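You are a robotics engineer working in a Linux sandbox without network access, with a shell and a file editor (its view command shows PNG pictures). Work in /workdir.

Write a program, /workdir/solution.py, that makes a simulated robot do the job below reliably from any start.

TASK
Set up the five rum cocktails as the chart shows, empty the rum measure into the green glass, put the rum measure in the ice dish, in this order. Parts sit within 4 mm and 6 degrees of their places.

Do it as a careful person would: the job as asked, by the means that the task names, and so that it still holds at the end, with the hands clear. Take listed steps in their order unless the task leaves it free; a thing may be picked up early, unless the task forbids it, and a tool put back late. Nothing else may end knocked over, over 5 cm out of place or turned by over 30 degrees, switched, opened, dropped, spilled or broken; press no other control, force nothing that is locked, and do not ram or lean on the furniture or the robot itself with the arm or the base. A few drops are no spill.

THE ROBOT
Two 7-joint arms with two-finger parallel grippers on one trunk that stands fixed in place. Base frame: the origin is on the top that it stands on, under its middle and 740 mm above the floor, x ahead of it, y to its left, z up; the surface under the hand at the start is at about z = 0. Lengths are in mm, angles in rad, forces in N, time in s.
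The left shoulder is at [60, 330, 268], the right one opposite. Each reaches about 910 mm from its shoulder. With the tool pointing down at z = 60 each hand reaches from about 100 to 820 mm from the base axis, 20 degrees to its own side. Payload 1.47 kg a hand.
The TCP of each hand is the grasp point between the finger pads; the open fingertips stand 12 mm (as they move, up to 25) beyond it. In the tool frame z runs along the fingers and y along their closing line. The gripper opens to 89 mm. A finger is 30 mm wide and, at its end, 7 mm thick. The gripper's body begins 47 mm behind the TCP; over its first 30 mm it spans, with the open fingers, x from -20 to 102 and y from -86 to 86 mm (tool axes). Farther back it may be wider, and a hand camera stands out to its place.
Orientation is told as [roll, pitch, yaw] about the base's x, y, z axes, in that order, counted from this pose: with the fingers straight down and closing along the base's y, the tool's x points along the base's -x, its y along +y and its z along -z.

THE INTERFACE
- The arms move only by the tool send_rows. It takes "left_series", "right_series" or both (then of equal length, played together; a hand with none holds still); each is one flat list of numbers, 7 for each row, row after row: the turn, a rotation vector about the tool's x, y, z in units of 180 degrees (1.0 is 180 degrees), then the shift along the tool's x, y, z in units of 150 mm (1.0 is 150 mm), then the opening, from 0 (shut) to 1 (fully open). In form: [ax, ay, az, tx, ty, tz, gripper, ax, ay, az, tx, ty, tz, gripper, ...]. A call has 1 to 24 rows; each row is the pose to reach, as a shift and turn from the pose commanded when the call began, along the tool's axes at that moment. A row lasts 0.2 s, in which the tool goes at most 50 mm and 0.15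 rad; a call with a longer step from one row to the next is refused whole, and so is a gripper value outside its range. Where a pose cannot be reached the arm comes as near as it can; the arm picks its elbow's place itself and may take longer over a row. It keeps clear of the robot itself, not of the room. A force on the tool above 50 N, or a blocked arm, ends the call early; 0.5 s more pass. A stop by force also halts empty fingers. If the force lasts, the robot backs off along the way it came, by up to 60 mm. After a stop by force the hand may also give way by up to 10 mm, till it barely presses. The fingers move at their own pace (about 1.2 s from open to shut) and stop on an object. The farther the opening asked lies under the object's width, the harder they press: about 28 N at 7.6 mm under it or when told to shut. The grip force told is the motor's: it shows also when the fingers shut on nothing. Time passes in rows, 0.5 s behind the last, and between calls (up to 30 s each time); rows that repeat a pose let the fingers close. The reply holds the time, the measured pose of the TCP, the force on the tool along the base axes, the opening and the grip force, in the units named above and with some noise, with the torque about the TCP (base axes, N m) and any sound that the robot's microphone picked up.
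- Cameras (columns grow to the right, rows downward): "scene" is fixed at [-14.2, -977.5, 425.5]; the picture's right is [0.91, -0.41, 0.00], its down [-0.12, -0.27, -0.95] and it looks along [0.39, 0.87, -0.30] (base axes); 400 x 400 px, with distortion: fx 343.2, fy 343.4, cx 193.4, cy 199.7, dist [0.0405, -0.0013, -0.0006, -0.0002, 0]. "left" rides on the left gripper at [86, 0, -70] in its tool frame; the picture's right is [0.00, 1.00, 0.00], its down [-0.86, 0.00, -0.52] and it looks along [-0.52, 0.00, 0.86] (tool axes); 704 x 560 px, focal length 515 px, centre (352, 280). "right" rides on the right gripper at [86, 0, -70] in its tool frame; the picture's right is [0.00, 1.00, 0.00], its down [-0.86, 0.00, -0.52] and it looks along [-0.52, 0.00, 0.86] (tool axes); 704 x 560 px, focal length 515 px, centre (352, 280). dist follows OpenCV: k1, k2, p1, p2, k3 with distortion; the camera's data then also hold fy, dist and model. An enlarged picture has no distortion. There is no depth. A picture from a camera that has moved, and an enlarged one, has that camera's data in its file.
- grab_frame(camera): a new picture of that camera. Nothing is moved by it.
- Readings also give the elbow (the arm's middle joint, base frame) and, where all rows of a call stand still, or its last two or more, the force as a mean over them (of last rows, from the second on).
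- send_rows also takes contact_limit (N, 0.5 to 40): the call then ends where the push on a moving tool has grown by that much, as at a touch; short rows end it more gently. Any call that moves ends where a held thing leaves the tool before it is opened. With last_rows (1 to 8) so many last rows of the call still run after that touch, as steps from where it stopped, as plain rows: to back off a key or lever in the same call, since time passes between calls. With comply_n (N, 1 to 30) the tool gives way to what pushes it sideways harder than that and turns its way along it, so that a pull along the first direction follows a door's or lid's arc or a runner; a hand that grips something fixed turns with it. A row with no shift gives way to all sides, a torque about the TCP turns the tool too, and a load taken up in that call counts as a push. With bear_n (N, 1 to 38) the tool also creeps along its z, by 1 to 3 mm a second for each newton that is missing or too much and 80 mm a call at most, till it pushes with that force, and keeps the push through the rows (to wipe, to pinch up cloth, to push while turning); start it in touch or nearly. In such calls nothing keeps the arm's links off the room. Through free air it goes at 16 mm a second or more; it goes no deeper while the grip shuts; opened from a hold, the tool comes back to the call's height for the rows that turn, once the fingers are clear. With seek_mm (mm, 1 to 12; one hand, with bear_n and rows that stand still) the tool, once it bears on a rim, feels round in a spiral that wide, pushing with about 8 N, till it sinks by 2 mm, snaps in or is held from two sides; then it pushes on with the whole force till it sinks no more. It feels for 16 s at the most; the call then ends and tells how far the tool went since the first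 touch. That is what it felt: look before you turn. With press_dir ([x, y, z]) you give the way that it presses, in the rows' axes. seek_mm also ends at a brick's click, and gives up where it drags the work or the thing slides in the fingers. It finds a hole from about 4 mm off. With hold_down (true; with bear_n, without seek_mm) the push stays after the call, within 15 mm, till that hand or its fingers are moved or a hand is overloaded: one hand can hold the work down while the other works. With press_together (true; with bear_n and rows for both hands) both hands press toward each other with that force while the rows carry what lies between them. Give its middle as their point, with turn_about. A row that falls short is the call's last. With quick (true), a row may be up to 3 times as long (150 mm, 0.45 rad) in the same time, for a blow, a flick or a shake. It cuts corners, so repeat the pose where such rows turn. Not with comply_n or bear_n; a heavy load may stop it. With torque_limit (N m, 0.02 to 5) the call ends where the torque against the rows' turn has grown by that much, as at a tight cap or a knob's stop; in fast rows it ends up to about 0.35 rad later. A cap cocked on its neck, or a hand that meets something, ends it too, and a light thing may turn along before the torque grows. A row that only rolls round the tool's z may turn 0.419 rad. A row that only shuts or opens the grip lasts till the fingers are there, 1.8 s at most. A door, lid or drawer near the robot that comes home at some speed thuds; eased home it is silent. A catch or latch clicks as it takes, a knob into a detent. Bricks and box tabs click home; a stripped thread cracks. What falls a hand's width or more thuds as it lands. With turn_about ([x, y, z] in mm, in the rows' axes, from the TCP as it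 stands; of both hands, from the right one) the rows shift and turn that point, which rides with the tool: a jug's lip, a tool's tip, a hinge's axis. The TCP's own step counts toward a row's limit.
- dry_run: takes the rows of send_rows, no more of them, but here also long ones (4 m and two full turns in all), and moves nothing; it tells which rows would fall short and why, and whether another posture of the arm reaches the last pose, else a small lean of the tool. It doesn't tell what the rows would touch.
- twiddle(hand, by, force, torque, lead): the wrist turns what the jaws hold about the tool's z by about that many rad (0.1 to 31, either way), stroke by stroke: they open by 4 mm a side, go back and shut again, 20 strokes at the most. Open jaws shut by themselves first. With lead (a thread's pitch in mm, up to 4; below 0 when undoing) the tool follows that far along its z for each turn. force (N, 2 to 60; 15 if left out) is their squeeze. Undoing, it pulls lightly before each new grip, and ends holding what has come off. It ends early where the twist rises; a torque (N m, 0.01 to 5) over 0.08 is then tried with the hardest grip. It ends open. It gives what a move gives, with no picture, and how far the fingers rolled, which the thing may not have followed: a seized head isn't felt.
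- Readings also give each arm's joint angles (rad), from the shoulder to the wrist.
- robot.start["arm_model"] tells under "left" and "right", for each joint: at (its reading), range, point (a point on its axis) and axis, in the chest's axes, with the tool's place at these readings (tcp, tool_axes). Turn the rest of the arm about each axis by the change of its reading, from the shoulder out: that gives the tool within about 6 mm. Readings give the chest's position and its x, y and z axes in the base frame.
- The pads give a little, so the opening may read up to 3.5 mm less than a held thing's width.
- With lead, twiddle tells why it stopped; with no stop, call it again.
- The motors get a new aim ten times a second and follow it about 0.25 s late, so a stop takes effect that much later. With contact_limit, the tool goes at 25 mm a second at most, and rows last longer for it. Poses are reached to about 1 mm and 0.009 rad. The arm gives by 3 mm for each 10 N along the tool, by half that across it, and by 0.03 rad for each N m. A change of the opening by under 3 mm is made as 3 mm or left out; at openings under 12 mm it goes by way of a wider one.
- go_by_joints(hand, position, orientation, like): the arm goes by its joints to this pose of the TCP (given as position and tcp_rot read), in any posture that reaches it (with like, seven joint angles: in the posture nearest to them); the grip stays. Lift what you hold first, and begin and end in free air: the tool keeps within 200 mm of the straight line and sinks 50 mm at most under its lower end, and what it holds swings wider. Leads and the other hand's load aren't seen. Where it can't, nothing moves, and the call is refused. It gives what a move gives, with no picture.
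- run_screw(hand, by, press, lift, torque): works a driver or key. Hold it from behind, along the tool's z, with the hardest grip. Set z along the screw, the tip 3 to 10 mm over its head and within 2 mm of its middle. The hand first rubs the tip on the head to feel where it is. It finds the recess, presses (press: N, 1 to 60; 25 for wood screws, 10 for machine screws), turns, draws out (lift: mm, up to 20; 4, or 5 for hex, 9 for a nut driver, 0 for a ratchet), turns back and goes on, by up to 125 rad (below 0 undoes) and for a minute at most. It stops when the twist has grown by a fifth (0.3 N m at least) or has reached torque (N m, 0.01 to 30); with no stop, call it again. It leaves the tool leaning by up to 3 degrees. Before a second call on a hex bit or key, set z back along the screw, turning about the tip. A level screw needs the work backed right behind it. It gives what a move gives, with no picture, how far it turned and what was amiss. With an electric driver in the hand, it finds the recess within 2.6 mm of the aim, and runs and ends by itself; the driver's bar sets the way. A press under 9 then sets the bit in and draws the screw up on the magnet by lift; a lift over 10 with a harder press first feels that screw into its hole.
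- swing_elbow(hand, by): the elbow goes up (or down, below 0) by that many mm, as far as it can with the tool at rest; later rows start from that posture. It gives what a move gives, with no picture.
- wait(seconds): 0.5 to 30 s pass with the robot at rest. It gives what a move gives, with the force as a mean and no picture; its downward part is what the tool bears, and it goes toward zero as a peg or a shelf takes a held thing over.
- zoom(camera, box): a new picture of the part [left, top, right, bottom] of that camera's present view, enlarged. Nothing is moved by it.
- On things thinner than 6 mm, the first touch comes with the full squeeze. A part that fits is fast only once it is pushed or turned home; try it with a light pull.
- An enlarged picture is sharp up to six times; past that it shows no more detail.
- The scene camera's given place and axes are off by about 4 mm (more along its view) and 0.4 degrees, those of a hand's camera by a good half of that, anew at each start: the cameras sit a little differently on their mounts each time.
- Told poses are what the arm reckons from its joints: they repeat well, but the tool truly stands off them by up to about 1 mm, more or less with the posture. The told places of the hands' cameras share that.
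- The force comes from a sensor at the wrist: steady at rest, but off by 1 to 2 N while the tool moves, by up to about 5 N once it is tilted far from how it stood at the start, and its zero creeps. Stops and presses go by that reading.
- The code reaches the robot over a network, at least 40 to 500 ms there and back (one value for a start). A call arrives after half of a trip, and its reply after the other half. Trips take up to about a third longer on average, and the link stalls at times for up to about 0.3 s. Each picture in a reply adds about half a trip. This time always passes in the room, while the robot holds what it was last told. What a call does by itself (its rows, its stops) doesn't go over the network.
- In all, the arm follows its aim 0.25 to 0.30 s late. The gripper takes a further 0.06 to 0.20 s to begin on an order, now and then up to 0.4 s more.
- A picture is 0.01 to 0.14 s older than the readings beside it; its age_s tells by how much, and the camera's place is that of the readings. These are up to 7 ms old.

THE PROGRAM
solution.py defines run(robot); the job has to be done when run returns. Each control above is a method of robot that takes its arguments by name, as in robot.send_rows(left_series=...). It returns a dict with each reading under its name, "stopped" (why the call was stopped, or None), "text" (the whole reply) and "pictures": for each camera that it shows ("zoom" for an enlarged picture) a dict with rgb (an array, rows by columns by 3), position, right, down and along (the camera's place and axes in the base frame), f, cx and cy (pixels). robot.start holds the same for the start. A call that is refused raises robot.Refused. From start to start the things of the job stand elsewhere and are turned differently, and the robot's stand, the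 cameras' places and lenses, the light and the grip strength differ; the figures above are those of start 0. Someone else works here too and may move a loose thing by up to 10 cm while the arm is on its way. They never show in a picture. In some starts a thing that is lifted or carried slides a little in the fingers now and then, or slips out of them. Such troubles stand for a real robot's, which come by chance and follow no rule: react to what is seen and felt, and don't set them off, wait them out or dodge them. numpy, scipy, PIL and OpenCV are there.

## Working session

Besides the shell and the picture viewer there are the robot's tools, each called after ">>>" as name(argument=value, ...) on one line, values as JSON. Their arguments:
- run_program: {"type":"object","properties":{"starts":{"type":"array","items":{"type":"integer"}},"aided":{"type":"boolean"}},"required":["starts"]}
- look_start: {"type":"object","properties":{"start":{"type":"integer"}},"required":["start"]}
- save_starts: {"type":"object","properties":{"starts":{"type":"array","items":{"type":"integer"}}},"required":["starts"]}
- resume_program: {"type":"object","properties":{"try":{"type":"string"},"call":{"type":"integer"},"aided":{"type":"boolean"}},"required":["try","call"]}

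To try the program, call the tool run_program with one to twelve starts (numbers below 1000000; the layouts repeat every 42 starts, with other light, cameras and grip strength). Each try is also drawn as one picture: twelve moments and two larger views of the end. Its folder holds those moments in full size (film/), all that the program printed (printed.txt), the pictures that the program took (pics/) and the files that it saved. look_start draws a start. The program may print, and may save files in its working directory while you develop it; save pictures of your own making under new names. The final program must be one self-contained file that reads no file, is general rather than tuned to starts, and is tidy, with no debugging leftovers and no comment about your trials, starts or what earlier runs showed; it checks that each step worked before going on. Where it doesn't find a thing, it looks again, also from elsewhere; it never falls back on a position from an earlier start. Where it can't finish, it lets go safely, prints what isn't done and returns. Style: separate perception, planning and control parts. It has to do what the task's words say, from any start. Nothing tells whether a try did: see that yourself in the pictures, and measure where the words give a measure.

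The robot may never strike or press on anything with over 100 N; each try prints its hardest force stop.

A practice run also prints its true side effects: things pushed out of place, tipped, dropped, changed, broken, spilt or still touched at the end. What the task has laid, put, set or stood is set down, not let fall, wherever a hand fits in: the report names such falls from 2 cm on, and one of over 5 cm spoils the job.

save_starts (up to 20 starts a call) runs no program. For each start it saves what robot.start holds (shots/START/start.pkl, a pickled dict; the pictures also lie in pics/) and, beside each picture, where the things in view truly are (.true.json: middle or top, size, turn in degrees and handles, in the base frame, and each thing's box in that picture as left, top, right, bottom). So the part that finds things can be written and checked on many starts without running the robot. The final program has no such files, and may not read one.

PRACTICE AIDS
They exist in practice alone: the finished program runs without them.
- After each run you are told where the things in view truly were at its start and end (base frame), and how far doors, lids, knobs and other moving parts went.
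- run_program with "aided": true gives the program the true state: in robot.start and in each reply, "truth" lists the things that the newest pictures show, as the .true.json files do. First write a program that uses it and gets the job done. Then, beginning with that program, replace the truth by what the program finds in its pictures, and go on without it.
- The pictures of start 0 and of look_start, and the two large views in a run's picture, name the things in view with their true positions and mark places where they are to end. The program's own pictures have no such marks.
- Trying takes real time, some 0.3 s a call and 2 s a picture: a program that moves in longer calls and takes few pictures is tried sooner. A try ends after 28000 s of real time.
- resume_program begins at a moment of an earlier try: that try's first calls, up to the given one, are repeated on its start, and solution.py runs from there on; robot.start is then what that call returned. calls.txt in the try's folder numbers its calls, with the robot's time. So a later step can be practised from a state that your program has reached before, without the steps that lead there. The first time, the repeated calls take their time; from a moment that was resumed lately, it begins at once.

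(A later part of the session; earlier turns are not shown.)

```bash
cd /workdir; wc -l src/*.py; cat src/1_facts.py src/2a_core.py
```

```text
  211 src/1_facts.py
   34 src/2_stub.py
  183 src/2a_core.py
  319 src/2b_find.py
  289 src/3_planning.py
  170 src/4_control.py
  406 src/5_job.py
   61 src/9_dev.py
 1673 total
"""Five rum cocktails: glasses onto the tasting board, ice, fruit, then the rum.

The file has five parts: facts and geometry, perception, planning, control, and the job.
Lengths are in mm, angles in rad and forces in N; places are in the robot's base frame.
"""
from dataclasses import dataclass, field, replace
from functools import cached_property
from itertools import product

import cv2
import numpy as np
from scipy import optimize
from scipy.spatial.transform import Rotation

# ======================================================================================
# Facts and geometry
# ======================================================================================

# The chart, in the order of the names on the board: glass, fruit, and the turn of the ice
# block against the board as the top view draws it (None: no ice).
CHART = (
    ("green", "lime", np.radians(0)),
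    ("blue", "lime", np.radians(25)),
    ("orange", "orange", np.radians(50)),
    ("yellow", "pineapple", None),
    ("red", "lemon", None),
)
COLOURS = tuple(row[0] for row in CHART)
STANDING = ("board", "dish", "rack", "measure", *(f"{colour} glass" for colour in COLOURS))
ICE_BLOCKS = sum(row[2] is not None for row in CHART)
FRUIT_BEARING = np.radians(30)  # where on the rim the top view draws the fruit

BOARD_HALF, BOARD_TOP = (240.0, 56.0), 22.0
WELL_PITCH, WELL_OFFSET, WELL_RADIUS, WELL_FLOOR = 92.0, 12.0, 26.8, 13.0
LABEL_OFFSET, LABEL_HALF = -40.0, (42.0, 9.6)
GLASS_HEIGHT, GLASS_RADIUS, RIM_RADIUS = 82.0, 29.0, 27.9
FOOT_RADIUS, GLASS_FLOOR = 25.5, 14.5
ICE_SIDE = 31.0
DISH_HALF, DISH_TOP, DISH_FLOOR = 67.5, 14.0, 4.0
MEASURE_HEIGHT, MEASURE_RADIUS, MEASURE_FOOT_RADIUS = 56.0, 21.5, 17.0
RACK_HALF, RACK_TOP, RACK_FLOOR, RACK_PITCH = (34.0, 88.0), 17.0, 5.0, 34.0
FRUIT_THICKNESS, SLIT_WIDTH = 7.0, 4.4
FRUIT_SIZES = {  # width, height and depth of the slit
    "lime": (44.0, 43.0, 24.5),
    "lemon": (50.0, 49.0, 27.5),
    "orange": (56.0, 55.0, 30.5),
    "pineapple": (50.0, 44.0, 22.5),
}
HOLDERS = {"ice": "dish", **dict.fromkeys(FRUIT_SIZES, "rack")}

COUNTER = np.array([310.0, 0.0, 0.0]), (300.0, 860.0)  # middle and span of where things may be

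FULL_OPENING = 88.9
CAMERA_PLACE = np.array([85.7, 0.2, -70.6])  # in the tool's axes
CAMERA_SLANT = 0.544  # between the camera's view and the fingers
TOOL_DOWN = np.diag([-1.0, 1.0, -1.0])
UP = np.array([0.0, 0.0, 1.0])


class Trouble(Exception):
    """A step did not work out."""


def wrap(angle, period=2 * np.pi):
    return (angle + period / 2) % period - period / 2


def bearing(angle):
    """The level unit vector (or vectors) at this angle."""
    return np.stack([np.cos(angle), np.sin(angle), np.zeros_like(angle, float)], -1)


def upright(yaw):
    """The axes (columns) of something that stands upright."""
    return np.stack([bearing(yaw), bearing(yaw + np.pi / 2), UP], 1)


def yaw_of(axes):
    return float(np.arctan2(axes[1, 0], axes[0, 0]))


def level_distance(a, b):
    return float(np.hypot(a[0] - b[0], a[1] - b[1]))


def at_height(point, z):
    return np.array([point[0], point[1], z], float)


def tip_reach(opening):
    """How far the fingertips stand beyond the TCP; they swing on parallel links."""
    return float(np.sqrt(55.0**2 - (opening / 2 - 9.0) ** 2) - 30.0)


@dataclass(frozen=True)
class Pose:
    """A pose of the TCP. The camera looks toward `heading`; a positive `tilt` raises the camera
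    over the fingers; `roll` takes the closing line out of level."""

    place: np.ndarray
    heading: float
    tilt: float = 0.0
    roll: float = 0.0

    @staticmethod
    def of(place, axes):
        return Pose(place, *Rotation.from_matrix(axes @ TOOL_DOWN).as_euler("ZYX"))

    @cached_property
    def axes(self):
        return Rotation.from_euler("ZYX", self.angles).as_matrix() @ TOOL_DOWN

    @property
    def angles(self):
        return np.array([self.heading, self.tilt, self.roll])

    def shifted(self, by):
        return replace(self, place=self.place + by)

    def raised_to(self, z):
        return replace(self, place=at_height(self.place, z))

    def bringing(self, tool_point, target):
        """This pose, shifted so that a point given in the tool's axes is at the target."""
        return replace(self, place=target - self.axes @ tool_point)


def aimed(heading, tilt=0.0):
    return Pose(np.zeros(3), heading, tilt)


@dataclass(eq=False)
class Thing:
    """Something that stands upright: the middle of its underside, and its turn."""

    kind: str
    foot: np.ndarray
    yaw: float = 0.0
    colour: str = None  # of a glass
    served: bool = False  # it is on the board, or in or on a glass there

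    @property
    def name(self):
        return f"{self.colour} glass" if self.colour else self.kind

    def point(self, x, y, z=0.0):
        return self.foot + upright(self.yaw) @ (x, y, z)

    @property
    def outline(self):
        """Half length, half width and corner radius as seen from above, and the top's height."""
        if self.kind in FRUIT_SIZES:
            width, height, _ = FRUIT_SIZES[self.kind]
            shape = width / 2, FRUIT_THICKNESS / 2, 0, height
        else:
            shape = {"board": (*BOARD_HALF, 0, BOARD_TOP), "rack": (*RACK_HALF, 0, RACK_TOP),
                     "dish": (DISH_HALF, DISH_HALF, 0, DISH_TOP),
                     "ice": (ICE_SIDE / 2, ICE_SIDE / 2, 0, ICE_SIDE),
                     "measure": (0, 0, MEASURE_RADIUS, MEASURE_HEIGHT),
                     "glass": (0, 0, GLASS_RADIUS, GLASS_HEIGHT)}[self.kind]
        return *shape[:3], self.foot[2] + shape[3]

    def gap_to(self, point):
        """How far a point is from the thing as seen from above; 0 over it."""
        half_x, half_y, radius, _ = self.outline
        beyond = np.abs((point - self.foot) @ upright(self.yaw))[:2] - (half_x, half_y)
        return max(float(np.linalg.norm(np.maximum(beyond, 0))) - radius, 0.0)


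class World:
    """What is known about the things on the counter."""

    def __init__(self):
        self.things = []
        self.last_seen = {}  # things that have gone missing, by name

    def get(self, name):
        return next((thing for thing in self.things if thing.name == name), None)

    def loose(self, name):
        """The things of this name that have not been served yet."""
        return [thing for thing in self.things if thing.name == name and not thing.served]

    def well(self, colour):
        along = (COLOURS.index(colour) - 2) * WELL_PITCH
        return self.get("board").point(along, WELL_OFFSET, WELL_FLOOR)

    def forget(self, thing):
        """A thing is not where it was thought to be, and so neither is what it holds."""
        held = [name for name, holder in HOLDERS.items() if holder == thing.kind]
        for gone in [thing, *(other for name in held for other in self.loose(name))]:
            if gone in self.things:
                self.things.remove(gone)
                self.last_seen[gone.name] = gone

    def rename(self, fruit, kind):
        """Two pieces of fruit were mixed up."""
        for other in self.loose(kind)[:1]:
            other.kind = fruit.kind
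        fruit.kind = kind
        self.things.sort(key=lambda thing: thing is fruit)

    def add(self, thing):
        """What was served on a board has moved with it."""
        was = self.last_seen.pop(thing.name, None)
        if thing.kind == "board" and was:
            for other in self.things:
                if other.served:
                    other.foot = thing.point(*(other.foot - was.foot) @ upright(was.yaw))
                    other.yaw += thing.yaw - was.yaw
        self.things.append(thing)


# ======================================================================================
# Perception
# ======================================================================================


def ring(radius, z, x=0.0, y=0.0, corners=48):
    return radius * bearing(np.arange(corners) * 2 * np.pi / corners) + [x, y, z]


def plate(half, z, x=0.0, y=0.0, rounding=0.0):
    """The corners of a level rectangle."""
    round_ = ring(rounding, z, x, y, 32)
    angles = (np.arange(32) + 0.5) * np.pi / 16
    return round_ + np.sign(bearing(angles)) * [half[0] - rounding, half[1] - rounding, 0]


def box(xs, ys, zs):
    return np.array([(x, y, z) for x in xs for y in ys for z in zs], float)


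@dataclass
class Camera:
    """A hand's camera: its place and its axes (rows: right, down, along) in the tool's axes."""

    place: np.ndarray
    axes: np.ndarray
    focal: float
    middle: np.ndarray

    @staticmethod
    def as_told(picture, tcp, tool):
        axes = np.array([picture[name] for name in ("right", "down", "along")])
        return Camera(tool.T @ (picture["position"] - tcp), axes @ tool, picture["f"],
                      np.array([picture["cx"], picture["cy"]]) - 0.5)


class View:
    """A picture of a hand's camera, and where it was taken from."""

    def __init__(self, rgb, camera, tcp, tool):
        self.camera, self.tcp, self.tool = camera, tcp, tool
        self.eye, self.axes = tcp + tool @ camera.place, camera.axes @ tool.T
        self.rgb = cv2.GaussianBlur(np.asarray(rgb, np.float32), (0, 0), 0.6)
        self.clear = np.pad(np.ones(np.subtract(self.rgb.shape[:2], 4), np.float32), 2)

    def project(self, points):
        """The pixels of points; those behind the camera come to lie far outside the picture."""
        seen = (points - self.eye) @ self.axes.T
        pixels = self.camera.middle + self.camera.focal * seen[..., :2] / np.maximum(seen[..., 2:], 1.0)
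        return np.clip(pixels, -1e4, 1e4)

    def hide(self, points, margin=4):
        """Leave out what a convex solid covers."""
        hull = cv2.convexHull(self.project(points).round().astype(np.int32))
        cv2.fillConvexPoly(self.clear, hull, 0)
        cv2.polylines(self.clear, [hull], True, 0, 2 * margin)

    def hide_fingers(self, opening):
        tip, half = tip_reach(opening), opening / 2
        for side in (-1, 1):
            for reach_x, thickness, backs in ((15, 8, (1, 30)), (15, 9, (17, 45)),
                                              (14, 22, (38, 60))):
                part = box((-reach_x, reach_x), (side * half, side * (half + thickness)),
                           tip - np.array(backs))
                self.hide(self.tcp + part @ self.tool.T)

    def sample(self, image, pixels):
        grid = pixels.reshape(len(pixels), -1, 2).astype(np.float32)
        values = cv2.remap(image, grid, None, cv2.INTER_LINEAR)
        return values.reshape(pixels.shape[:-1] + image.shape[2:])

    def pixel_size(self, point):
        return max(float((point - self.eye) @ self.axes[2]), 40.0) / self.camera.focal

    def outline(self, solids, step=6.0):
        """Points along the silhouettes of convex solids, about `step` pixels apart.

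        A solid is its corners and its shade: 1 if it is lighter than what surrounds it, -1 if
        darker, else 0. Returns the points, the silhouette's direction there, and the shades.
        """
        points, directions, shades = [], [], []
        for corners, shade in solids:
            pixels = self.project(corners)
            order = [0, 1]
            if len(corners) > 2:
                order = cv2.convexHull(pixels.astype(np.float32), returnPoints=False)[:, 0]
                order = [*order, order[0]]
            legs = np.linalg.norm(np.diff(pixels[order], axis=0), axis=1)
            run = np.concatenate([[0], np.cumsum(legs + 1e-6)])
            count = int(np.clip(run[-1] / step, 4, 300))
            at = (np.arange(count) + 0.5) * run[-1] / count
            leg = np.searchsorted(run, at) - 1
            direction = np.diff(corners[order], axis=0)[leg]
            share = (at - run[leg]) / np.diff(run)[leg]
            points.append(corners[order][leg] + share[:, None] * direction)
            directions.append(direction / (np.linalg.norm(direction, axis=1, keepdims=True) + 1e-9))
            shades.append(np.full(count, shade))
        return np.vstack(points), np.vstack(directions), np.concatenate(shades)

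    def edges_near(self, pixels, inward, shades, reach):
        """For each pixel, the offset of the clearest edge within reach, and how clear it is (0..1)."""
        offsets = np.arange(-reach - 1.5, reach + 1.75, 0.5)
        across = pixels[:, None] + offsets[:, None] * inward[:, None]
        along = (inward @ [[0, 1], [-1, 0]])[:, None]
        lines = [self.sample(self.rgb, across + shift * along) for shift in (-1.5, 0, 1.5)]
        profile = np.mean(lines, 0)
        change = profile[:, 4:] - profile[:, :-4]
        strength = np.linalg.norm(change, axis=2)
        strength *= change.sum(2) * shades[:, None] >= 0
        before, here, after = strength[:, :-2], strength[:, 1:-1], strength[:, 2:]
        aslant = np.linalg.norm(lines[2] - lines[0], axis=2)[:, 3:-3]
        clearness = here**2 / (here**2 + 14.0**2 + aslant**2) * (here >= before) * (here > after)
        offsets = offsets[3:-3] + 0.25 * (after - before) / np.maximum(2 * here - before - after, 1e-6)
        best = np.argmax(clearness * np.sqrt(here) * np.exp(-0.5 * (offsets / reach) ** 2), 1)
        rows = np.arange(len(best))
        return np.clip(offsets[rows, best], -reach, reach), clearness[rows, best]


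@dataclass
class Fit:
    """Where a model lies in a view, and how well the picture bears it out."""

    origin: np.ndarray
    axes: np.ndarray
    support: float = 0.0  # the share of the visible outline that lies on an edge
    visible: float = 0.0  # the share of the outline that is in sight


def align(view, solids, origin, axes, leeway, reaches=(5, 3, 2, 1.5)):
    """Move a model onto the picture's edges. `leeway` tells how far it may be off at the
    outset, along and about its own axes; `reaches` are the search widths in pixels."""
    leeway = np.array([*leeway, 0.4])  # the last unknown: blur makes dark things look thinner
    state, fit = np.zeros(7), Fit(origin, axes)
    for reach in reaches:
        placed = [(fit.origin + corners @ fit.axes.T, shade) for corners, shade in solids]
        points, directions, shades = view.outline(placed)
        seen = view.sample(view.clear, view.project(points)) > 0.99
        if seen.sum() < 8:
            return Fit(origin, axes)
        points, directions, shades = points[seen], directions[seen], shades[seen]
        pixels = view.project(points)
        inward = (view.project(points + 0.1 * directions) - pixels) @ [[0, 1], [-1, 0]]
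        inward /= np.linalg.norm(inward, axis=1, keepdims=True) + 1e-9
        offsets, clearness = view.edges_near(pixels, inward, shades, reach)
        motions = [*axes.T, *(np.cross(axis, points - fit.origin) for axis in axes.T)]
        slopes = [((view.project(points + 1e-3 * motion) - pixels) * inward).sum(1) * 1e3
                  for motion in motions]
        slopes = np.stack([*slopes, shades], 1) * leeway
        wanted = offsets + slopes[:, :6] @ state[:6]
        for width in np.geomspace(reach, max(reach / 3, 0.7), 5):
            misfit = wanted - slopes @ state
            weights = clearness / (1 + (misfit / width) ** 2) ** 2
            state = np.linalg.solve(slopes.T * weights @ slopes + 2 * np.eye(7),
                                    slopes.T @ (weights * wanted))
        motion = (state * leeway)[:6]
        support = np.mean(clearness * np.exp(-0.5 * ((wanted - slopes @ state) / 0.8) ** 2))
        fit = Fit(origin + axes @ motion[:3], axes @ Rotation.from_rotvec(motion[3:]).as_matrix(),
                  float(support), float(seen.mean()))
    return fit


FINGER_EDGES = np.array([  # the silhouette of a wide open finger, in the tool's axes
    [(15.0, 53.15, -24.0), (15.0, 53.05, -8.0)], [(15.0, 52.15, -4.0), (15.0, 52.15, 9.0)],
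    [(15.0, 51.0, 10.5), (15.0, 47.5, 10.5)], [(11.0, 44.45, 10.55), (-10.0, 44.45, 10.5)],
    [(-14.1, 44.45, 6.0), (-14.1, 44.45, -15.0)],
])


def calibrated(camera, pictures):
    """Correct a camera's told place by where it sees the wide open fingers. In the mean of
    pictures from several places only the fingers are sharp."""
    view = View(np.mean(pictures, 0), camera, np.zeros(3), np.eye(3))
    edges = [(edge, -1) for edge in (*FINGER_EDGES * [1, -1, 1], *FINGER_EDGES[:, ::-1])]
    leeway = (3, 3, 3, 0.004, 0.004, 0.004)
    fits = [align(view, edges, start, np.eye(3), leeway, (16, 8, 4, 2))
            for start in box((-4, 0, 4), (-2.5, 2.5), (0,))]
    fit = align(view, edges, max(fits, key=lambda fit: fit.support).origin, np.eye(3), leeway)
    if fit.support < 0.4:
        return None
    return replace(camera, place=fit.axes.T @ (camera.place - fit.origin),
                   axes=camera.axes @ fit.axes)
```

```bash
cd /workdir; cat src/2b_find.py
```

```text
def slab(profile):
    """The corners of a slice of fruit with this profile (x, z)."""
    return np.array([(x, side * FRUIT_THICKNESS / 2, z) for x, z in profile for side in (-1, 1)])


def wheel(kind):
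    width, height, _ = FRUIT_SIZES[kind]
    return slab(ring(width / 2, 0, 0, height - width / 2)[:, :2])


def ice_block():
    shrunk = box(*[(-ICE_SIDE / 2 + 3, ICE_SIDE / 2 - 3)] * 2, (3, ICE_SIDE - 3))
    ball = box(*[(-1, -0.4, 0.4, 1)] * 3)
    return (shrunk[:, None] + 3 * ball / np.linalg.norm(ball, axis=1)[:, None]).reshape(-1, 3)


WEDGE = [(-11.5, 0), (11.5, 0), *((x, 44 - x**2 / 86) for x in np.linspace(-24.5, 24.5, 13))]
PLACES = np.arange(-2, 3)  # of the wells on the board and of the slots in the rack
MODELS = {  # solids with their shades, and the height at which most of their edges lie
    "glass": ([(ring(GLASS_RADIUS, GLASS_HEIGHT), -1),
               (ring(2 * RIM_RADIUS - GLASS_RADIUS, GLASS_HEIGHT), 1)], GLASS_HEIGHT),
    "measure": ([(ring(MEASURE_RADIUS, MEASURE_HEIGHT), 0),
                 (ring(MEASURE_RADIUS - 1.2, MEASURE_HEIGHT), 0)], MEASURE_HEIGHT),
    "board": ([(plate(BOARD_HALF, BOARD_TOP), 0)]
              + [(plate(LABEL_HALF, BOARD_TOP, x, LABEL_OFFSET), 0) for x in PLACES * WELL_PITCH]
              + [(ring(WELL_RADIUS, BOARD_TOP, x, WELL_OFFSET), -1) for x in PLACES * WELL_PITCH],
              BOARD_TOP),
    "dish": ([(plate((DISH_HALF, DISH_HALF), DISH_TOP - 0.7, rounding=12), 0)], DISH_TOP),
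    "rack": ([(plate(RACK_HALF, RACK_FLOOR), 1)], RACK_FLOOR),
    "ice": ([(ice_block(), 0)], ICE_SIDE / 2),
    "pineapple": ([(slab(WEDGE), 0)], 25.0),
    **{kind: ([(wheel(kind), 0)], 25.0) for kind in ("lime", "lemon", "orange")},
}
FLOORS = {"glass": [(ring(24.2, 11.7), 0), (ring(25.9, 15.0), 0)], "measure": [(ring(16.0, 2.5), 0)]}
HELD_CLEARLY = 0.9
SYMMETRY = {"board": 2 * np.pi, "rack": np.pi, "dish": np.pi / 2, "ice": np.pi / 2}
# How well the pictures have to bear a model out.
FOUND_FROM_AFAR = {"glass": 0.42, "measure": 0.44, "board": 0.68, "dish": 0.6, "rack": 0.48}
FOUND_CLOSE_UP = {"glass": 0.33, "measure": 0.33, "ice": 0.15}
QUARTER_TURNS = np.radians(np.arange(-42, 45, 6))
GLASS_HUES = {"green": (80, 22), "blue": (240, 50), "orange": (22, 4.5), "yellow": (39, 6),
              "red": (7, 7)}  # middle and spread, in degrees
RIND_COLOURS = {"lime": (150, 190, 75), "lemon": (240, 228, 125), "orange": (245, 185, 115),
                "pineapple": (205, 160, 80), None: (190, 178, 155)}


def top_view(view, middle, size, cell):
    """The picture laid onto the level plane through `middle` (rows along x), and where it is clear."""
    x, y = (cell * np.arange(-count, count + 1, dtype=np.float32) for count in size)
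    pixels = view.project(middle + np.stack(np.broadcast_arrays(x[:, None], y, np.float32(0)), -1))
    return view.sample(view.rgb, pixels), (view.sample(view.clear, pixels) > 0.99)


def edge_field(views, middle, size, cell):
    """The edges in a level plane as the views agree on them: the cosine and sine of twice their
    direction, weighted by their clearness, and how much of each cell is in sight."""
    total = np.zeros((2 * size[0] + 1, 2 * size[1] + 1, 3), np.float32)
    for view in views:
        colours, clear = top_view(view, middle, size, cell)
        along_x, along_y = (cv2.Sobel(colours, -1, *order, scale=0.25) for order in ((0, 1), (1, 0)))
        xx, yy, xy = (cv2.GaussianBlur((a * b).sum(2), (0, 0), 0.8)
                      for a, b in ((along_x, along_x), (along_y, along_y), (along_x, along_y)))
        scale = 1 / (xx + yy + 14.0**2)
        clear = cv2.erode(clear.astype(np.float32), np.ones((3, 3)))
        total += np.dstack([(yy - xx) * scale * clear, -2 * xy * scale * clear, clear])
    return total / np.maximum(total[..., 2:], 1)


def peaks(scores, count, apart):
    """The indices of the best peaks of scores (turns, x, y), `apart` cells from each other."""
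    best, found = scores.max(0), []
    for _ in range(count):
        x, y = np.unravel_index(best.argmax(), best.shape)
        if best[x, y] <= 0:
            break
        found.append((scores[:, x, y].argmax(), x, y))
        cv2.circle(best, (int(y), int(x)), int(apart), 0, -1)
    return found


def search(views, guess, span, turns=(0.0,), count=1):
    """The places within `span` (along x and y) of a guess, at these turns from it, where its
    outline best matches the edges."""
    solids, height = MODELS[guess.kind]
    middle, eye = guess.foot + height * UP, views[0].eye
    cell = max(0.5, min(view.pixel_size(middle) for view in views))
    merged = 3 if guess.kind in ("board", "dish", "rack") else 1
    outlines = []
    for turn in turns:
        axes = upright(guess.yaw + turn)
        points, directions, _ = views[0].outline(
            [(guess.foot + corners @ axes.T, shade) for corners, shade in solids], 2.0 * merged)
        rays = np.stack([points, points + 0.1 * directions]) - eye
        ends = (eye - middle + rays * (middle[2] - eye[2]) / rays[..., 2:])[..., :2]
        outlines.append((ends[0] / (cell * merged), 2 * np.arctan2(*(ends[1] - ends[0]).T[::-1])))
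    reach = int(max(np.abs(cells).max() for cells, _ in outlines)) + 2
    half = np.ceil(np.broadcast_to(span, 2) / (cell * merged)).astype(int)
    edges = edge_field(views, middle, (half + reach) * merged, cell)
    edges = cv2.split(cv2.blur(edges, (merged, merged))[::merged, ::merged])
    scores = []
    for cells, angles in outlines:
        sums = []
        for layer, weights in zip(edges, (np.cos(angles), np.sin(angles), 1.0)):
            kernel = np.zeros((2 * reach + 1, 2 * reach + 1), np.float32)
            np.add.at(kernel, tuple(cells.round().astype(int).T + reach), weights)
            sums.append(cv2.filter2D(layer, -1, kernel)[reach:-reach, reach:-reach])
        scores.append((sums[0] + sums[1]) / (sums[2] + 0.3 * len(cells)))
    return [(replace(guess, yaw=guess.yaw + turns[turn],
                     foot=guess.foot + [*(np.array([x, y]) - half) * cell * merged, 0]),
             scores[turn][x, y])
            for turn, x, y in peaks(np.array(scores), count, 12 / (cell * merged))]


def fit_thing(view, thing, reaches=(5, 3, 2, 1.5)):
    turning = 0.1 if thing.kind in SYMMETRY else 0.0
    return align(view, MODELS[thing.kind][0], thing.foot, upright(thing.yaw),
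                 (3, 3, 1, 0, 0, turning), reaches)


def refined(views, thing):
    """A thing fitted in each view that shows it, and how well these views bear it out."""
    fits = [fit_thing(view, thing) for view in views]
    visible, support = np.array([(fit.visible, fit.support) for fit in fits]).T
    weights = (visible * support) ** 4 + 1e-12
    foot = np.average([fit.origin for fit in fits], 0, weights)
    turn = np.average([wrap(yaw_of(fit.axes) - thing.yaw) for fit in fits], 0, weights)
    merit = np.average(support, 0, visible**2 + 1e-9) * min(visible.max() / 0.5, 1)
    return replace(thing, foot=at_height(foot, thing.foot[2]), yaw=thing.yaw + turn), merit


def colours_at(views, points):
    """The colours of the points in every view that shows them."""
    seen = [view.sample(view.rgb, pixels)[view.sample(view.clear, pixels) > 0.99]
            for view in views for pixels in [view.project(points)]]
    return np.vstack([*seen, np.zeros((1, 3), np.float32)])


def hues_at(views, points):
    """Their hues, in degrees, and their saturations."""
    return cv2.cvtColor(colours_at(views, points)[None] / 255, cv2.COLOR_RGB2HSV)[0].T[:2]


def glass_colours(views, glass):
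    """How much of a glass's foot has each of the five colours."""
    points = [ring(radius, z, corners=20) for radius, z in
              ((7, GLASS_FLOOR), (14, GLASS_FLOOR), (20, GLASS_FLOOR), (25, 9), (25, 4))]
    hue, saturation = hues_at(views, glass.foot + np.vstack(points))
    middle, spread = np.array([GLASS_HUES[name] for name in COLOURS]).T[..., None]
    return np.mean((saturation > 0.25) * np.exp(-0.5 * (wrap(hue - middle, 360) / spread) ** 2), 1)


def paleness(views, thing):
    """The share of a thing's top that is grey or white, unlike the wooden counter."""
    half_x, half_y, radius, top = thing.outline
    grid = box(*(np.linspace(-0.7, 0.7, 7) * (half + radius) for half in (half_x, half_y)), (0,))
    points = at_height(thing.foot, top) + grid @ upright(thing.yaw).T
    return float(np.mean(hues_at(views, points)[1] < 0.33))


def sparkle(views, middle, span):
    """How much fine texture there is in a level plane, in 1 mm cells about `middle`. Ice has
    much of it. Steep views count most, and places that glare washes out hardly at all."""
    total, weight = 0.0, 0.02
    for view in views:
        colours, clear = top_view(view, middle, (span, span), 1.0)
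        detail = ((colours - cv2.medianBlur(colours.astype(np.uint8), 9)) ** 2).sum(2)
        lit = cv2.blur((colours.min(2) < 240).astype(np.float32), (15, 15))
        steepness = (view.eye - middle)[2] / np.linalg.norm(view.eye - middle)
        trust = clear * (lit + 0.05) * steepness**6
        total, weight = total + trust * detail / (detail + 8.0**2), weight + trust
    return total / weight


def sparkle_of(views, block):
    return float(sparkle(views, block.foot + ICE_SIDE / 2 * UP, 13).mean())


def candidates(views, kind, count, middle, span):
    """What looks like things of a kind, with how much it does, best first."""
    turns = np.arange(0, SYMMETRY.get(kind, 0.01), np.radians(2 if kind == "board" else 4))
    found = []
    for guess, _ in search(views, Thing(kind, middle), span, turns, count):
        thing, merit = refined(views, guess)
        if kind in ("dish", "rack", "measure"):
            merit *= min(0.3 + paleness(views, thing), 1)
        found.append((thing, merit))
    return sorted(found, key=lambda pair: -pair[1])


def find_ice(views, middle, yaw, reach, count):
    """Ice blocks that lie within a square about `middle`, the clearest first."""
    span = int(1.42 * reach)
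    offsets = box(*[np.arange(-span, span + 1)] * 2, (0,)).reshape(2 * span + 1, -1, 3)
    inside = np.abs(offsets @ upright(yaw)).max(2) <= reach
    scores = sparkle(views, middle + ICE_SIDE / 2 * UP, span)
    scores = cv2.blur((scores - np.median(scores[inside])) * inside, (31, 31))
    print("  ice peaks", [round(float(scores[x, y]), 2) for _, x, y in peaks(scores[None] + 1, 4, 34)])  #dev
    nearest = min(views, key=lambda view: level_distance(view.eye, middle))
    blocks = []
    for _, x, y in peaks(scores[None] - 0.09, count, 1.1 * ICE_SIDE):
        guess = Thing("ice", middle + offsets[x, y], yaw)
        blocks += [block for block, _ in search([nearest], guess, 4, QUARTER_TURNS)] or [guess]
    return blocks


def find_fruit(views, rack, kinds):
    """Fruit of these kinds in the rack's slots, told apart by the colour of the rind."""
    slots = [Thing(None, rack.point(0, place * RACK_PITCH, RACK_FLOOR), rack.yaw) for place in PLACES]
    rind = [(x, y, 44 - x**2 / 45) for x in np.linspace(-13, 13, 9) for y in (-1, 0, 1)]
    colours = np.array([np.median(colours_at(views, np.array([slot.point(*at) for at in rind])), 0)
                        for slot in slots])
    kinds = [*kinds, *[None] * (len(slots) - len(kinds))]
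    unlike = colours[:, None] - [RIND_COLOURS[kind] for kind in kinds]
    costs = ((unlike - 0.4 * unlike.mean(2, keepdims=True)) ** 2).sum(2)
    return [replace(slots[row], kind=kinds[column])
            for row, column in zip(*optimize.linear_sum_assignment(costs))
            if kinds[column] and np.ptp(colours[row]) > 35]


def new_things(world, views, kind, count, area):
    """Things of a kind within an area that stand clear of all that is known, best first."""
    found = []
    for thing, merit in candidates(views, kind, count, *area):
        gap = min((other.gap_to(thing.foot) for other in world.things + found), default=np.inf)
        print("cand", kind, thing.foot[:2], round(merit, 2), gap > 18) if merit > 0.3 else 0  #dev
        if merit >= FOUND_FROM_AFAR[kind] and gap > 18:
            found.append(thing)
    return found


def complete(world, views, area):
    """Add to the world what it lacks and the views show within an area (middle, span)."""
    for kind in ("board", "dish", "rack"):
        if not world.get(kind):
            for thing in new_things(world, views, kind, 4, area)[:1]:
                world.add(thing)
    colours = [colour for colour in COLOURS if not world.get(f"{colour} glass")]
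    glasses = colours and new_things(world, views, "glass", 14, area)[:len(COLOURS)]
    if glasses:
        scores = np.array([glass_colours(views, glass) for glass in glasses])
        scores = scores[:, [COLOURS.index(colour) for colour in colours]]
        print("colours", colours, scores.round(2).tolist())  #dev
        for row, column in zip(*optimize.linear_sum_assignment(np.sqrt(scores), maximize=True)):
            if scores[row, column] > 0.04:
                world.add(replace(glasses[row], colour=colours[column]))
    if not world.get("measure"):
        for measure in new_things(world, views, "measure", 14, area)[:1]:
            world.add(measure)
    dish, rack = world.get("dish"), world.get("rack")
    if dish and not world.loose("ice"):
        wanted = ICE_BLOCKS - sum(thing.kind == "ice" for thing in world.things)
        for block in find_ice(views, dish.point(0, 0, DISH_FLOOR), dish.yaw, 54, wanted):
            world.add(block)
    kinds = [kind for _, kind, _ in CHART]
    for thing in world.things:
        if thing.kind in kinds and thing.served:
            kinds.remove(thing.kind)
    if rack and not any(world.loose(kind) for kind in kinds):
        for fruit in find_fruit(views, rack, kinds):
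            world.add(fruit)


def body_of(thing):
    """The corners of a convex solid that covers a thing, in its own axes."""
    if thing.kind == "glass":
        return np.vstack([ring(GLASS_RADIUS + 1, GLASS_HEIGHT), ring(FOOT_RADIUS + 1, 0)])
    if thing.kind == "measure":
        return np.vstack([ring(MEASURE_RADIUS + 1, MEASURE_HEIGHT), ring(MEASURE_FOOT_RADIUS + 1, 0)])
    return MODELS[thing.kind][0][0][0]


def in_sight(view, thing):
    """The share of a thing's outline that the view would show."""
    axes = upright(thing.yaw)
    points = view.outline([(thing.foot + corners @ axes.T, 0) for corners, _ in MODELS[thing.kind][0]])[0]
    return float(np.mean(view.sample(view.clear, view.project(points)) > 0.99))


def locate(view, thing):
    """The thing as a close view shows it, or None if it is not about where it should be."""
    if thing.kind in ("board", "dish", "rack"):
        fit = fit_thing(view, thing, (12, 8, 5, 3, 2, 1.5))
    else:
        turns = np.radians(np.arange(-12, 13, 3)) if thing.kind == "ice" else (0.0,)
        guesses = search([view], thing, 10, turns)
        fit = fit_thing(view, guesses[0][0] if guesses else thing)
    found = replace(thing, foot=at_height(fit.origin, thing.foot[2]), yaw=yaw_of(fit.axes))
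    merit = sparkle_of([view], found) if thing.kind == "ice" else fit.support
    print("  loc", thing.name, fit.origin - thing.foot, round(np.degrees(wrap(found.yaw - thing.yaw)), 1), f"s{fit.support:.2f} m{merit:.2f} v{fit.visible:.2f}")  #dev
    return found if merit >= FOUND_CLOSE_UP.get(thing.kind, 0.4) else None


def fruit_kind(view, fruit):
    """What kind a piece of fruit is by its shape, seen from close up."""
    support = {}
    for kind in FRUIT_SIZES:
        guesses = search([view], replace(fruit, kind=kind), 5)
        support[kind] = fit_thing(view, guesses[0][0]).support if guesses else 0.0
    print("  kinds", fruit.kind, {k: round(v, 2) for k, v in support.items()})  #dev
    return max(support, key=lambda kind: support[kind] + 0.08 * (kind == fruit.kind))


def held_fit(view, kind, foot, axes):
    """How a glass or the measure sits in the fingers, given how it sat before (in the tool's
    axes). It can only slide between the pads and turn about their closing line."""
    rim = MODELS[kind][1] * UP
    solids = [(corners - rim, shade) for corners, shade in MODELS[kind][0] + FLOORS[kind]]
    fits = []
    for slide, turn in product(box((0, -3, 3), (0,), (0, -4, 4, -8, 8)), (0, -0.1, 0.1)):
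        turned = view.tool @ axes @ Rotation.from_rotvec([0, turn, 0]).as_matrix()
        origin = view.tcp + view.tool @ (foot + axes @ (rim + slide))
        fits.append(align(view, solids, origin, turned, (2, 0.7, 2, 0.02, 0.06, 0), (8, 4, 2)))
        if fits[0].support > HELD_CLEARLY:
            break
    fit = max(fits, key=lambda fit: fit.support)
    return replace(fit, origin=view.tool.T @ (fit.origin - fit.axes @ rim - view.tcp),
                   axes=view.tool.T @ fit.axes)
```

```bash
cd /workdir; cat src/3_planning.py
```

```text
# ======================================================================================
# Planning
# ======================================================================================

CARRY_HEIGHT = 190.0  # of the TCP; what hangs from the hand then clears every garnish
CHART_FOOT, CHART_LEAN, CHART_HEIGHT = 500.0, np.radians(20), 265.0
ANY_HEADING = np.radians(np.arange(0, 360, 15))
POUR_PATH = (  # the tip in degrees, and how far the lip is inside and above the glass's rim
    (22, 11, 42), (32, 12, 30), (45, 13, 20),
    (60, 14, 16), (75, 15, 14), (90, 17, 14), (105, 20, 14),
)


class Arm:
    """The kinematics of one arm, for judging poses before the robot is asked about them."""

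    def __init__(self, model, chest):
        self.rest = np.array(model["at"])
        self.low, self.high = np.array(model["range"]).T
        self.points = np.array(model["point"]) + chest
        self.axes = np.array(model["axis"])
        self.tcp = np.array(model["tcp"]) + chest
        self.tool = np.array(model["tool_axes"]).T
        self.shoulder = self.points[0]
        self.swing_sense, self.roll_sense = np.sign(self.axes[[0, 6], 2])

    def azimuth(self, place):
        return np.arctan2(place[1] - self.shoulder[1], place[0] - self.shoulder[0])

    def twist(self, pose):
        """The heading against the arm's own direction: 0 in the middle of the wrist's range."""
        return wrap(pose.heading - self.azimuth(pose.place) - np.pi)

    def forward(self, joints):
        """Joint points, joint axes, TCP and tool axes for many postures at once."""
        turn, shift = np.tile(np.eye(3), (len(joints), 1, 1)), np.zeros((len(joints), 3))
        points, axes = [], []
        for point, axis, angles in zip(self.points, self.axes, (joints - self.rest).T):
            points.append(turn @ point + shift)
            axes.append(turn @ axis)
            turn = turn @ Rotation.from_rotvec(angles[:, None] * axis).as_matrix()
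            shift = points[-1] - turn @ point
        return np.stack(points, 1), np.stack(axes, 1), turn @ self.tcp + shift, turn @ self.tool

    def postures(self, poses):
        """Elbow-up postures for the poses, and how much room (rad) each leaves to the limits."""
        places, tools = np.array([p.place for p in poses]), np.array([p.axes for p in poses])
        joints = np.tile([0.0, -0.2, 0.0, 1.9, 0.0, 1.4, 0.0], (len(poses), 1))
        joints[:, 0] = [self.swing_sense * self.azimuth(place) for place in places]
        joints[:, 6] = [self.roll_sense * self.twist(pose) for pose in poses]
        for step in range(36):
            points, axes, tcp, tool = self.forward(joints)
            turn = Rotation.from_matrix(tools @ tool.transpose(0, 2, 1)).as_rotvec()
            error = np.hstack([(places - tcp) / 300, turn])[..., None]
            jacobian = np.concatenate([np.cross(axes, tcp[:, None] - points) / 300, axes], 2)
            inverse = jacobian @ np.linalg.inv(
                jacobian.transpose(0, 2, 1) @ jacobian + 1e-3 * np.eye(6))
            pull = (joints * [0, 0, -0.4, 0, -0.1, 0, 0])[..., None] * (step < 28)
            change = (inverse @ (error - jacobian.transpose(0, 2, 1) @ pull) + pull)[..., 0]
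            joints += change / np.maximum(1, np.abs(change).max(1, keepdims=True) / 0.3)
        slack = np.minimum(joints - self.low, self.high - joints).min(1)
        return joints, np.where(np.abs(error).max((1, 2)) < 0.01, slack, -1.0)

    def link_spheres(self, joints):
        """Spheres (x, y, z, radius) along the forearm and the wrist."""
        points = self.forward(joints)[0]
        elbow, wrist, flange = points[:, 3], points[:, 5], points[:, 6]
        middles = [wrist + (elbow - wrist) * share for share in (0, 0.2, 0.4, 0.7)]
        middles = np.stack(middles + [(wrist + flange) / 2], 1)
        return np.concatenate([middles, np.full(middles.shape[:2] + (1,), 55.0)], 2)


def hand_spheres(opening):
    """Spheres (x, y, z, radius) in the tool's axes that fill the hand at this opening."""
    tip, half = tip_reach(opening), opening / 2
    spheres = [(90, 0, -81, 19), (58, 0, -106, 9), (0, 0, -180, 42), (0, 0, -225, 48)]
    for side in (-1, 1):
        spheres += [(x, side * (half + 3.5), tip - 3.5, 3.5) for x in (-12, 0, 12)]
        spheres += [(x, side * (half + 6.5), tip - back, 6.5)
                    for x in (-9, 9) for back in (16, 27, 38)]
        spheres += [(0, side * (half + 12), tip - 48, 11), (0, side * (half + 26), tip - 60, 9),
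                    (0, side * (half * 0.8 + 43), tip - 76, 10)]
        spheres += [(0, side * 27, -70, 27), (0, side * 20, -102, 33), (0, side * 14, -132, 37)]
    return np.array(spheres, float)


def spheres_at(poses, spheres):
    middles = np.array([spheres[:, :3] @ pose.axes.T + pose.place for pose in poses])
    return np.concatenate([middles, np.broadcast_to(spheres[:, 3:], (*middles.shape[:2], 1))], 2)


def block_gap(blocks, spheres):
    """The least distance to upright blocks for each set of spheres (sets, spheres, 4).

    A block is x, y, yaw, half length, half width, corner radius and the height of its top.
    """
    x, y, yaw, half_x, half_y, corner, top = np.reshape(blocks, (-1, 7)).T
    dx, dy, z = spheres[..., :1] - x, spheres[..., 1:2] - y, spheres[..., 2:3]
    out_x = np.abs(dx * np.cos(yaw) + dy * np.sin(yaw)) - half_x
    out_y = np.abs(dy * np.cos(yaw) - dx * np.sin(yaw)) - half_y
    aside = np.hypot(np.maximum(out_x, 0), np.maximum(out_y, 0)) - corner
    gaps = np.where((aside > 0) & (z > top), np.hypot(aside, z - top), np.maximum(aside, z - top))
    return (gaps - spheres[..., 3:]).min((1, 2), initial=1000.0)


def trunk_gap(arm, spheres, own_radius):
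    """The gap to the middle post and the arms' columns, with the margins that the robot keeps."""
    x, y, _ = arm.shoulder
    return block_gap([(x, y, 0, 0, 0, own_radius, 330), (x, -y, 0, 0, 0, 97, 350),
                      (0, 0, 0, 0, 0, 60, 110), (-20, 0, 0, 0, 0, own_radius - 35, 800)], spheres)


class Room:
    """What must not be touched: the things on the counter, the counter and the charts."""

    def __init__(self, world, without=()):
        self.blocks = [(*thing.foot[:2], thing.yaw, *thing.outline) for thing in world.things
                       if thing not in without]
        # The charts lean back from behind everything that stands on the counter.
        self.chart_foot = max([CHART_FOOT] + [thing.foot[0] + 35 for thing in world.things])

    def gap(self, spheres):
        x, z, radius = spheres[..., 0], spheres[..., 2], spheres[..., 3]
        chart = (self.chart_foot - x) * np.cos(CHART_LEAN) + z * np.sin(CHART_LEAN)
        fixed = np.minimum(np.maximum(chart, z - CHART_HEIGHT), z + 10) - radius
        return np.minimum(block_gap(self.blocks, spheres), fixed.min(1))


@dataclass
class Way:
    """One way to do a stage of a step: the poses that it passes, and how good it is."""

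    poses: list
    merit: float = 0.0


def rank(arm, room, candidates, opening, load=None):
    """The candidates (lists of poses of one length) that are in reach and clear, best first."""
    poses = [pose for candidate in candidates for pose in candidate]
    if not poses:
        return []
    joints, slack = arm.postures(poses)
    hand, links = spheres_at(poses, hand_spheres(opening)), arm.link_spheres(joints)
    gap = np.minimum(room.gap(hand), room.gap(links) / 2)
    if load is not None:
        gap = np.minimum(gap, room.gap(spheres_at(poses, load)))
    trunk = np.minimum(trunk_gap(arm, hand, 85), trunk_gap(arm, links, 45))
    twist = np.abs([arm.twist(pose) for pose in poses])
    bend = np.abs(joints[:, [2, 4]]).sum(1)
    gap, slack, trunk = (np.reshape(v, (len(candidates), -1)).min(1) for v in (gap, slack, trunk))
    twist, bend = (np.reshape(v, (len(candidates), -1)).max(1) for v in (twist, bend))
    merit = (np.minimum(gap / 10, 1) + np.minimum(slack, 0.5) + np.minimum(trunk / 25, 1)
             - 0.05 * twist - 0.1 * bend)
    good = (gap >= 2) & (slack > -0.03) & (trunk > -15) & (twist < 3.0)
    return sorted((Way(candidates[k], merit[k]) for k in np.flatnonzero(good)),
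                  key=lambda way: -way.merit)


@dataclass(frozen=True)
class Hold:
    """How a kind of thing is held."""

    width: float  # of the thing between the fingers
    opening: float  # on the way to it
    squeezes: tuple  # the openings to ask for, the gentlest first
    height: float  # of the grip over the thing's foot
    by_tips: bool  # the height is that of the fingertips, else that of the TCP
    turns: tuple  # the headings that suit the thing, against its own yaw
    tilts: tuple  # the tilts that may be used, the best first

    def foot(self, tilt):
        """Where the thing's foot is in the tool's axes."""
        grip = [-12 * tilt * (len(self.turns) == 4), 0, tip_reach(self.width)]
        return np.multiply(grip, self.by_tips) - aimed(0, tilt).axes[2] * self.height


def hold_for(kind):
    leans = (0.0, 0.25, -0.25, 0.45, -0.45, 0.65, -0.65)
    if kind in FRUIT_SIZES:  # barely squeezed: fruit is soft
        height = FRUIT_SIZES[kind][1] - 14
        return Hold(FRUIT_THICKNESS, 18.0, (6.3, 6.15, 6.0), height, True, (0, np.pi), leans)
    if kind == "ice":  # by its top edge: the fingers do not fit into a glass with it
        return Hold(ICE_SIDE, 46.0, (26.0,), ICE_SIDE - 7, True, tuple(ANY_HEADING[::6]), leans)
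    if kind == "measure":  # leaning against the way that it will be tipped
        return Hold(42.0, 66.0, (36.0,), 40.0, False, tuple(ANY_HEADING),
                    (0.95, 1.1, 0.8, -0.65, -0.8))
    return Hold(57.0, 76.0, (50.0,), 62.0, False, tuple(ANY_HEADING), (0.0, 0.3, 0.6, -0.3, 0.85))


def from_above(pose):
    """The poses on the way straight down to a pose."""
    return [pose.raised_to(max(CARRY_HEIGHT, pose.place[2] + 35)), pose.shifted(35 * UP), pose]


def ways_to(arm, room, hold, tilt, foot, yaw):
    """The ways down to where a thing held so has its foot here and is turned by yaw."""
    poses = [aimed(yaw + turn, tilt).bringing(hold.foot(tilt), foot) for turn in hold.turns]
    return rank(arm, room, [from_above(pose) for pose in poses], hold.opening)


def ways_to_look(arm, room, point, distance, tilt, headings):
    """The ways to hold the camera so that it has a point in the middle of its picture."""
    ahead = CAMERA_PLACE + distance * np.array([-np.sin(CAMERA_SLANT), 0, np.cos(CAMERA_SLANT)])
    poses = [aimed(heading, tilt).bringing(ahead, point) for heading in headings]
    return rank(arm, room, [[pose] for pose in poses if pose.place[2] > CARRY_HEIGHT], FULL_OPENING)


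def hovering(pose, opening, top):
    """The pose straight over another one at which all of the hand is just clear of a height."""
    spheres = spheres_at([pose], hand_spheres(opening))[0]
    return pose.shifted((top + 12 - (spheres[:, 2] - spheres[:, 3]).min()) * UP)


def pouring(foot, upright, onward, glass):
    """Poses that tip the held measure toward `onward` over a glass, its lip coming down as it tips.

    `foot` is the measure's, in the tool's axes; in the pose `upright` it stands upright.
    """
    lip = foot + upright.axes.T @ (MEASURE_RADIUS * onward + MEASURE_HEIGHT * UP)
    poses = []
    for tip, inside, above in POUR_PATH:
        turn = Rotation.from_rotvec(np.radians(tip) * np.cross(UP, onward)).as_matrix()
        spot = glass.foot + (inside - RIM_RADIUS) * onward + (GLASS_HEIGHT + above) * UP
        poses.append(Pose.of(spot, turn @ upright.axes).bringing(lip, spot))
    return [poses[0].raised_to(max(CARRY_HEIGHT, poses[0].place[2]))] + poses


def ways_to_pour(arm, room, hold, tilt, glass):
    """The hand swings over from the tilt that it has. Tipping a little askew, it passes
    beside the upright, which helps near a column."""
    foot, upright = hold.foot(tilt), aimed(0, tilt).axes
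    load = [(*(foot + upright.T @ [*(radius - 5) * bearing(angle)[:2], z]), 5)
            for radius, z in ((MEASURE_FOOT_RADIUS, 4), (19, 28), (MEASURE_RADIUS, 52))
            for angle in ANY_HEADING[::3]]
    spheres = np.vstack([hand_spheres(hold.width), load])
    ways = []
    for skew in (0, 0.3, -0.3, 0.55, -0.55):
        candidates = []
        for heading in ANY_HEADING:
            onward = -np.sign(tilt) * bearing(heading + skew)
            poses = pouring(foot, aimed(heading, tilt), onward, glass)
            lift = max(8 - room.gap(spheres_at(poses, spheres)).min(), 0)
            if lift < 16:
                candidates.append([pose.shifted(lift * UP) for pose in poses])
        for way in rank(arm, room, candidates, hold.width, np.array(load)):
            ways.append(Way(way.poses, way.merit - 0.5 * abs(skew)))
    return sorted(ways, key=lambda way: -way.merit)


def sweep(arm, start, goal, start_twist=None, count=12):
    """Poses between two poses that keep the wrist in its range and the hand off its own column."""
    start_twist = arm.twist(start) if start_twist is None else start_twist
    keep_off = min(290.0, *(level_distance(end.place, arm.shoulder) for end in (start, goal)))
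    poses = []
    for share in np.arange(1, count + 1) / count:
        place = start.place + share * (goal.place - start.place)
        short = keep_off - level_distance(place, arm.shoulder)
        place = place + max(short, 0) * bearing(arm.azimuth(place))
        twist = start_twist + share * (arm.twist(goal) - start_twist)
        lean = (start.angles + share * (goal.angles - start.angles))[1:]
        poses.append(Pose(place, arm.azimuth(place) + np.pi + twist, *lean))
    return poses


def routes(arm, room, start, start_twist, goal, opening):
    """Routes through free air from one pose to another: the direct one, then some that turn
    the hand in the open. The ones that keep well clear come first."""
    height = max(start.place[2], goal.place[2])
    found = [sweep(arm, start, goal, start_twist)]
    for rise in (0, 130):
        for share in (0.5, 0.0, 1.0):
            place = np.array([370.0, start.place[1] + share * (goal.place[1] - start.place[1]),
                              height + rise])
            facing = arm.azimuth(place) + np.pi
            first = replace(start, place=place, heading=facing + np.clip(start_twist, -3, 3))
            second = replace(first, heading=facing + arm.twist(goal))
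            found.append(sweep(arm, start, first, start_twist, 6)
                         + sweep(arm, first, second, count=8) + sweep(arm, second, goal, count=6))

    def gap(poses):
        hand = spheres_at(poses, hand_spheres(opening))
        return np.minimum(room.gap(hand), trunk_gap(arm, hand, 85) + 15).min()

    enough = min(15.0, gap([start, goal]) - 1)
    gaps = [min(gap(route), enough) for route in found]
    order = sorted(range(len(found)), key=lambda k: -gaps[k])
    return [found[k] for k in order if gaps[k] >= min(enough, 0)]
```

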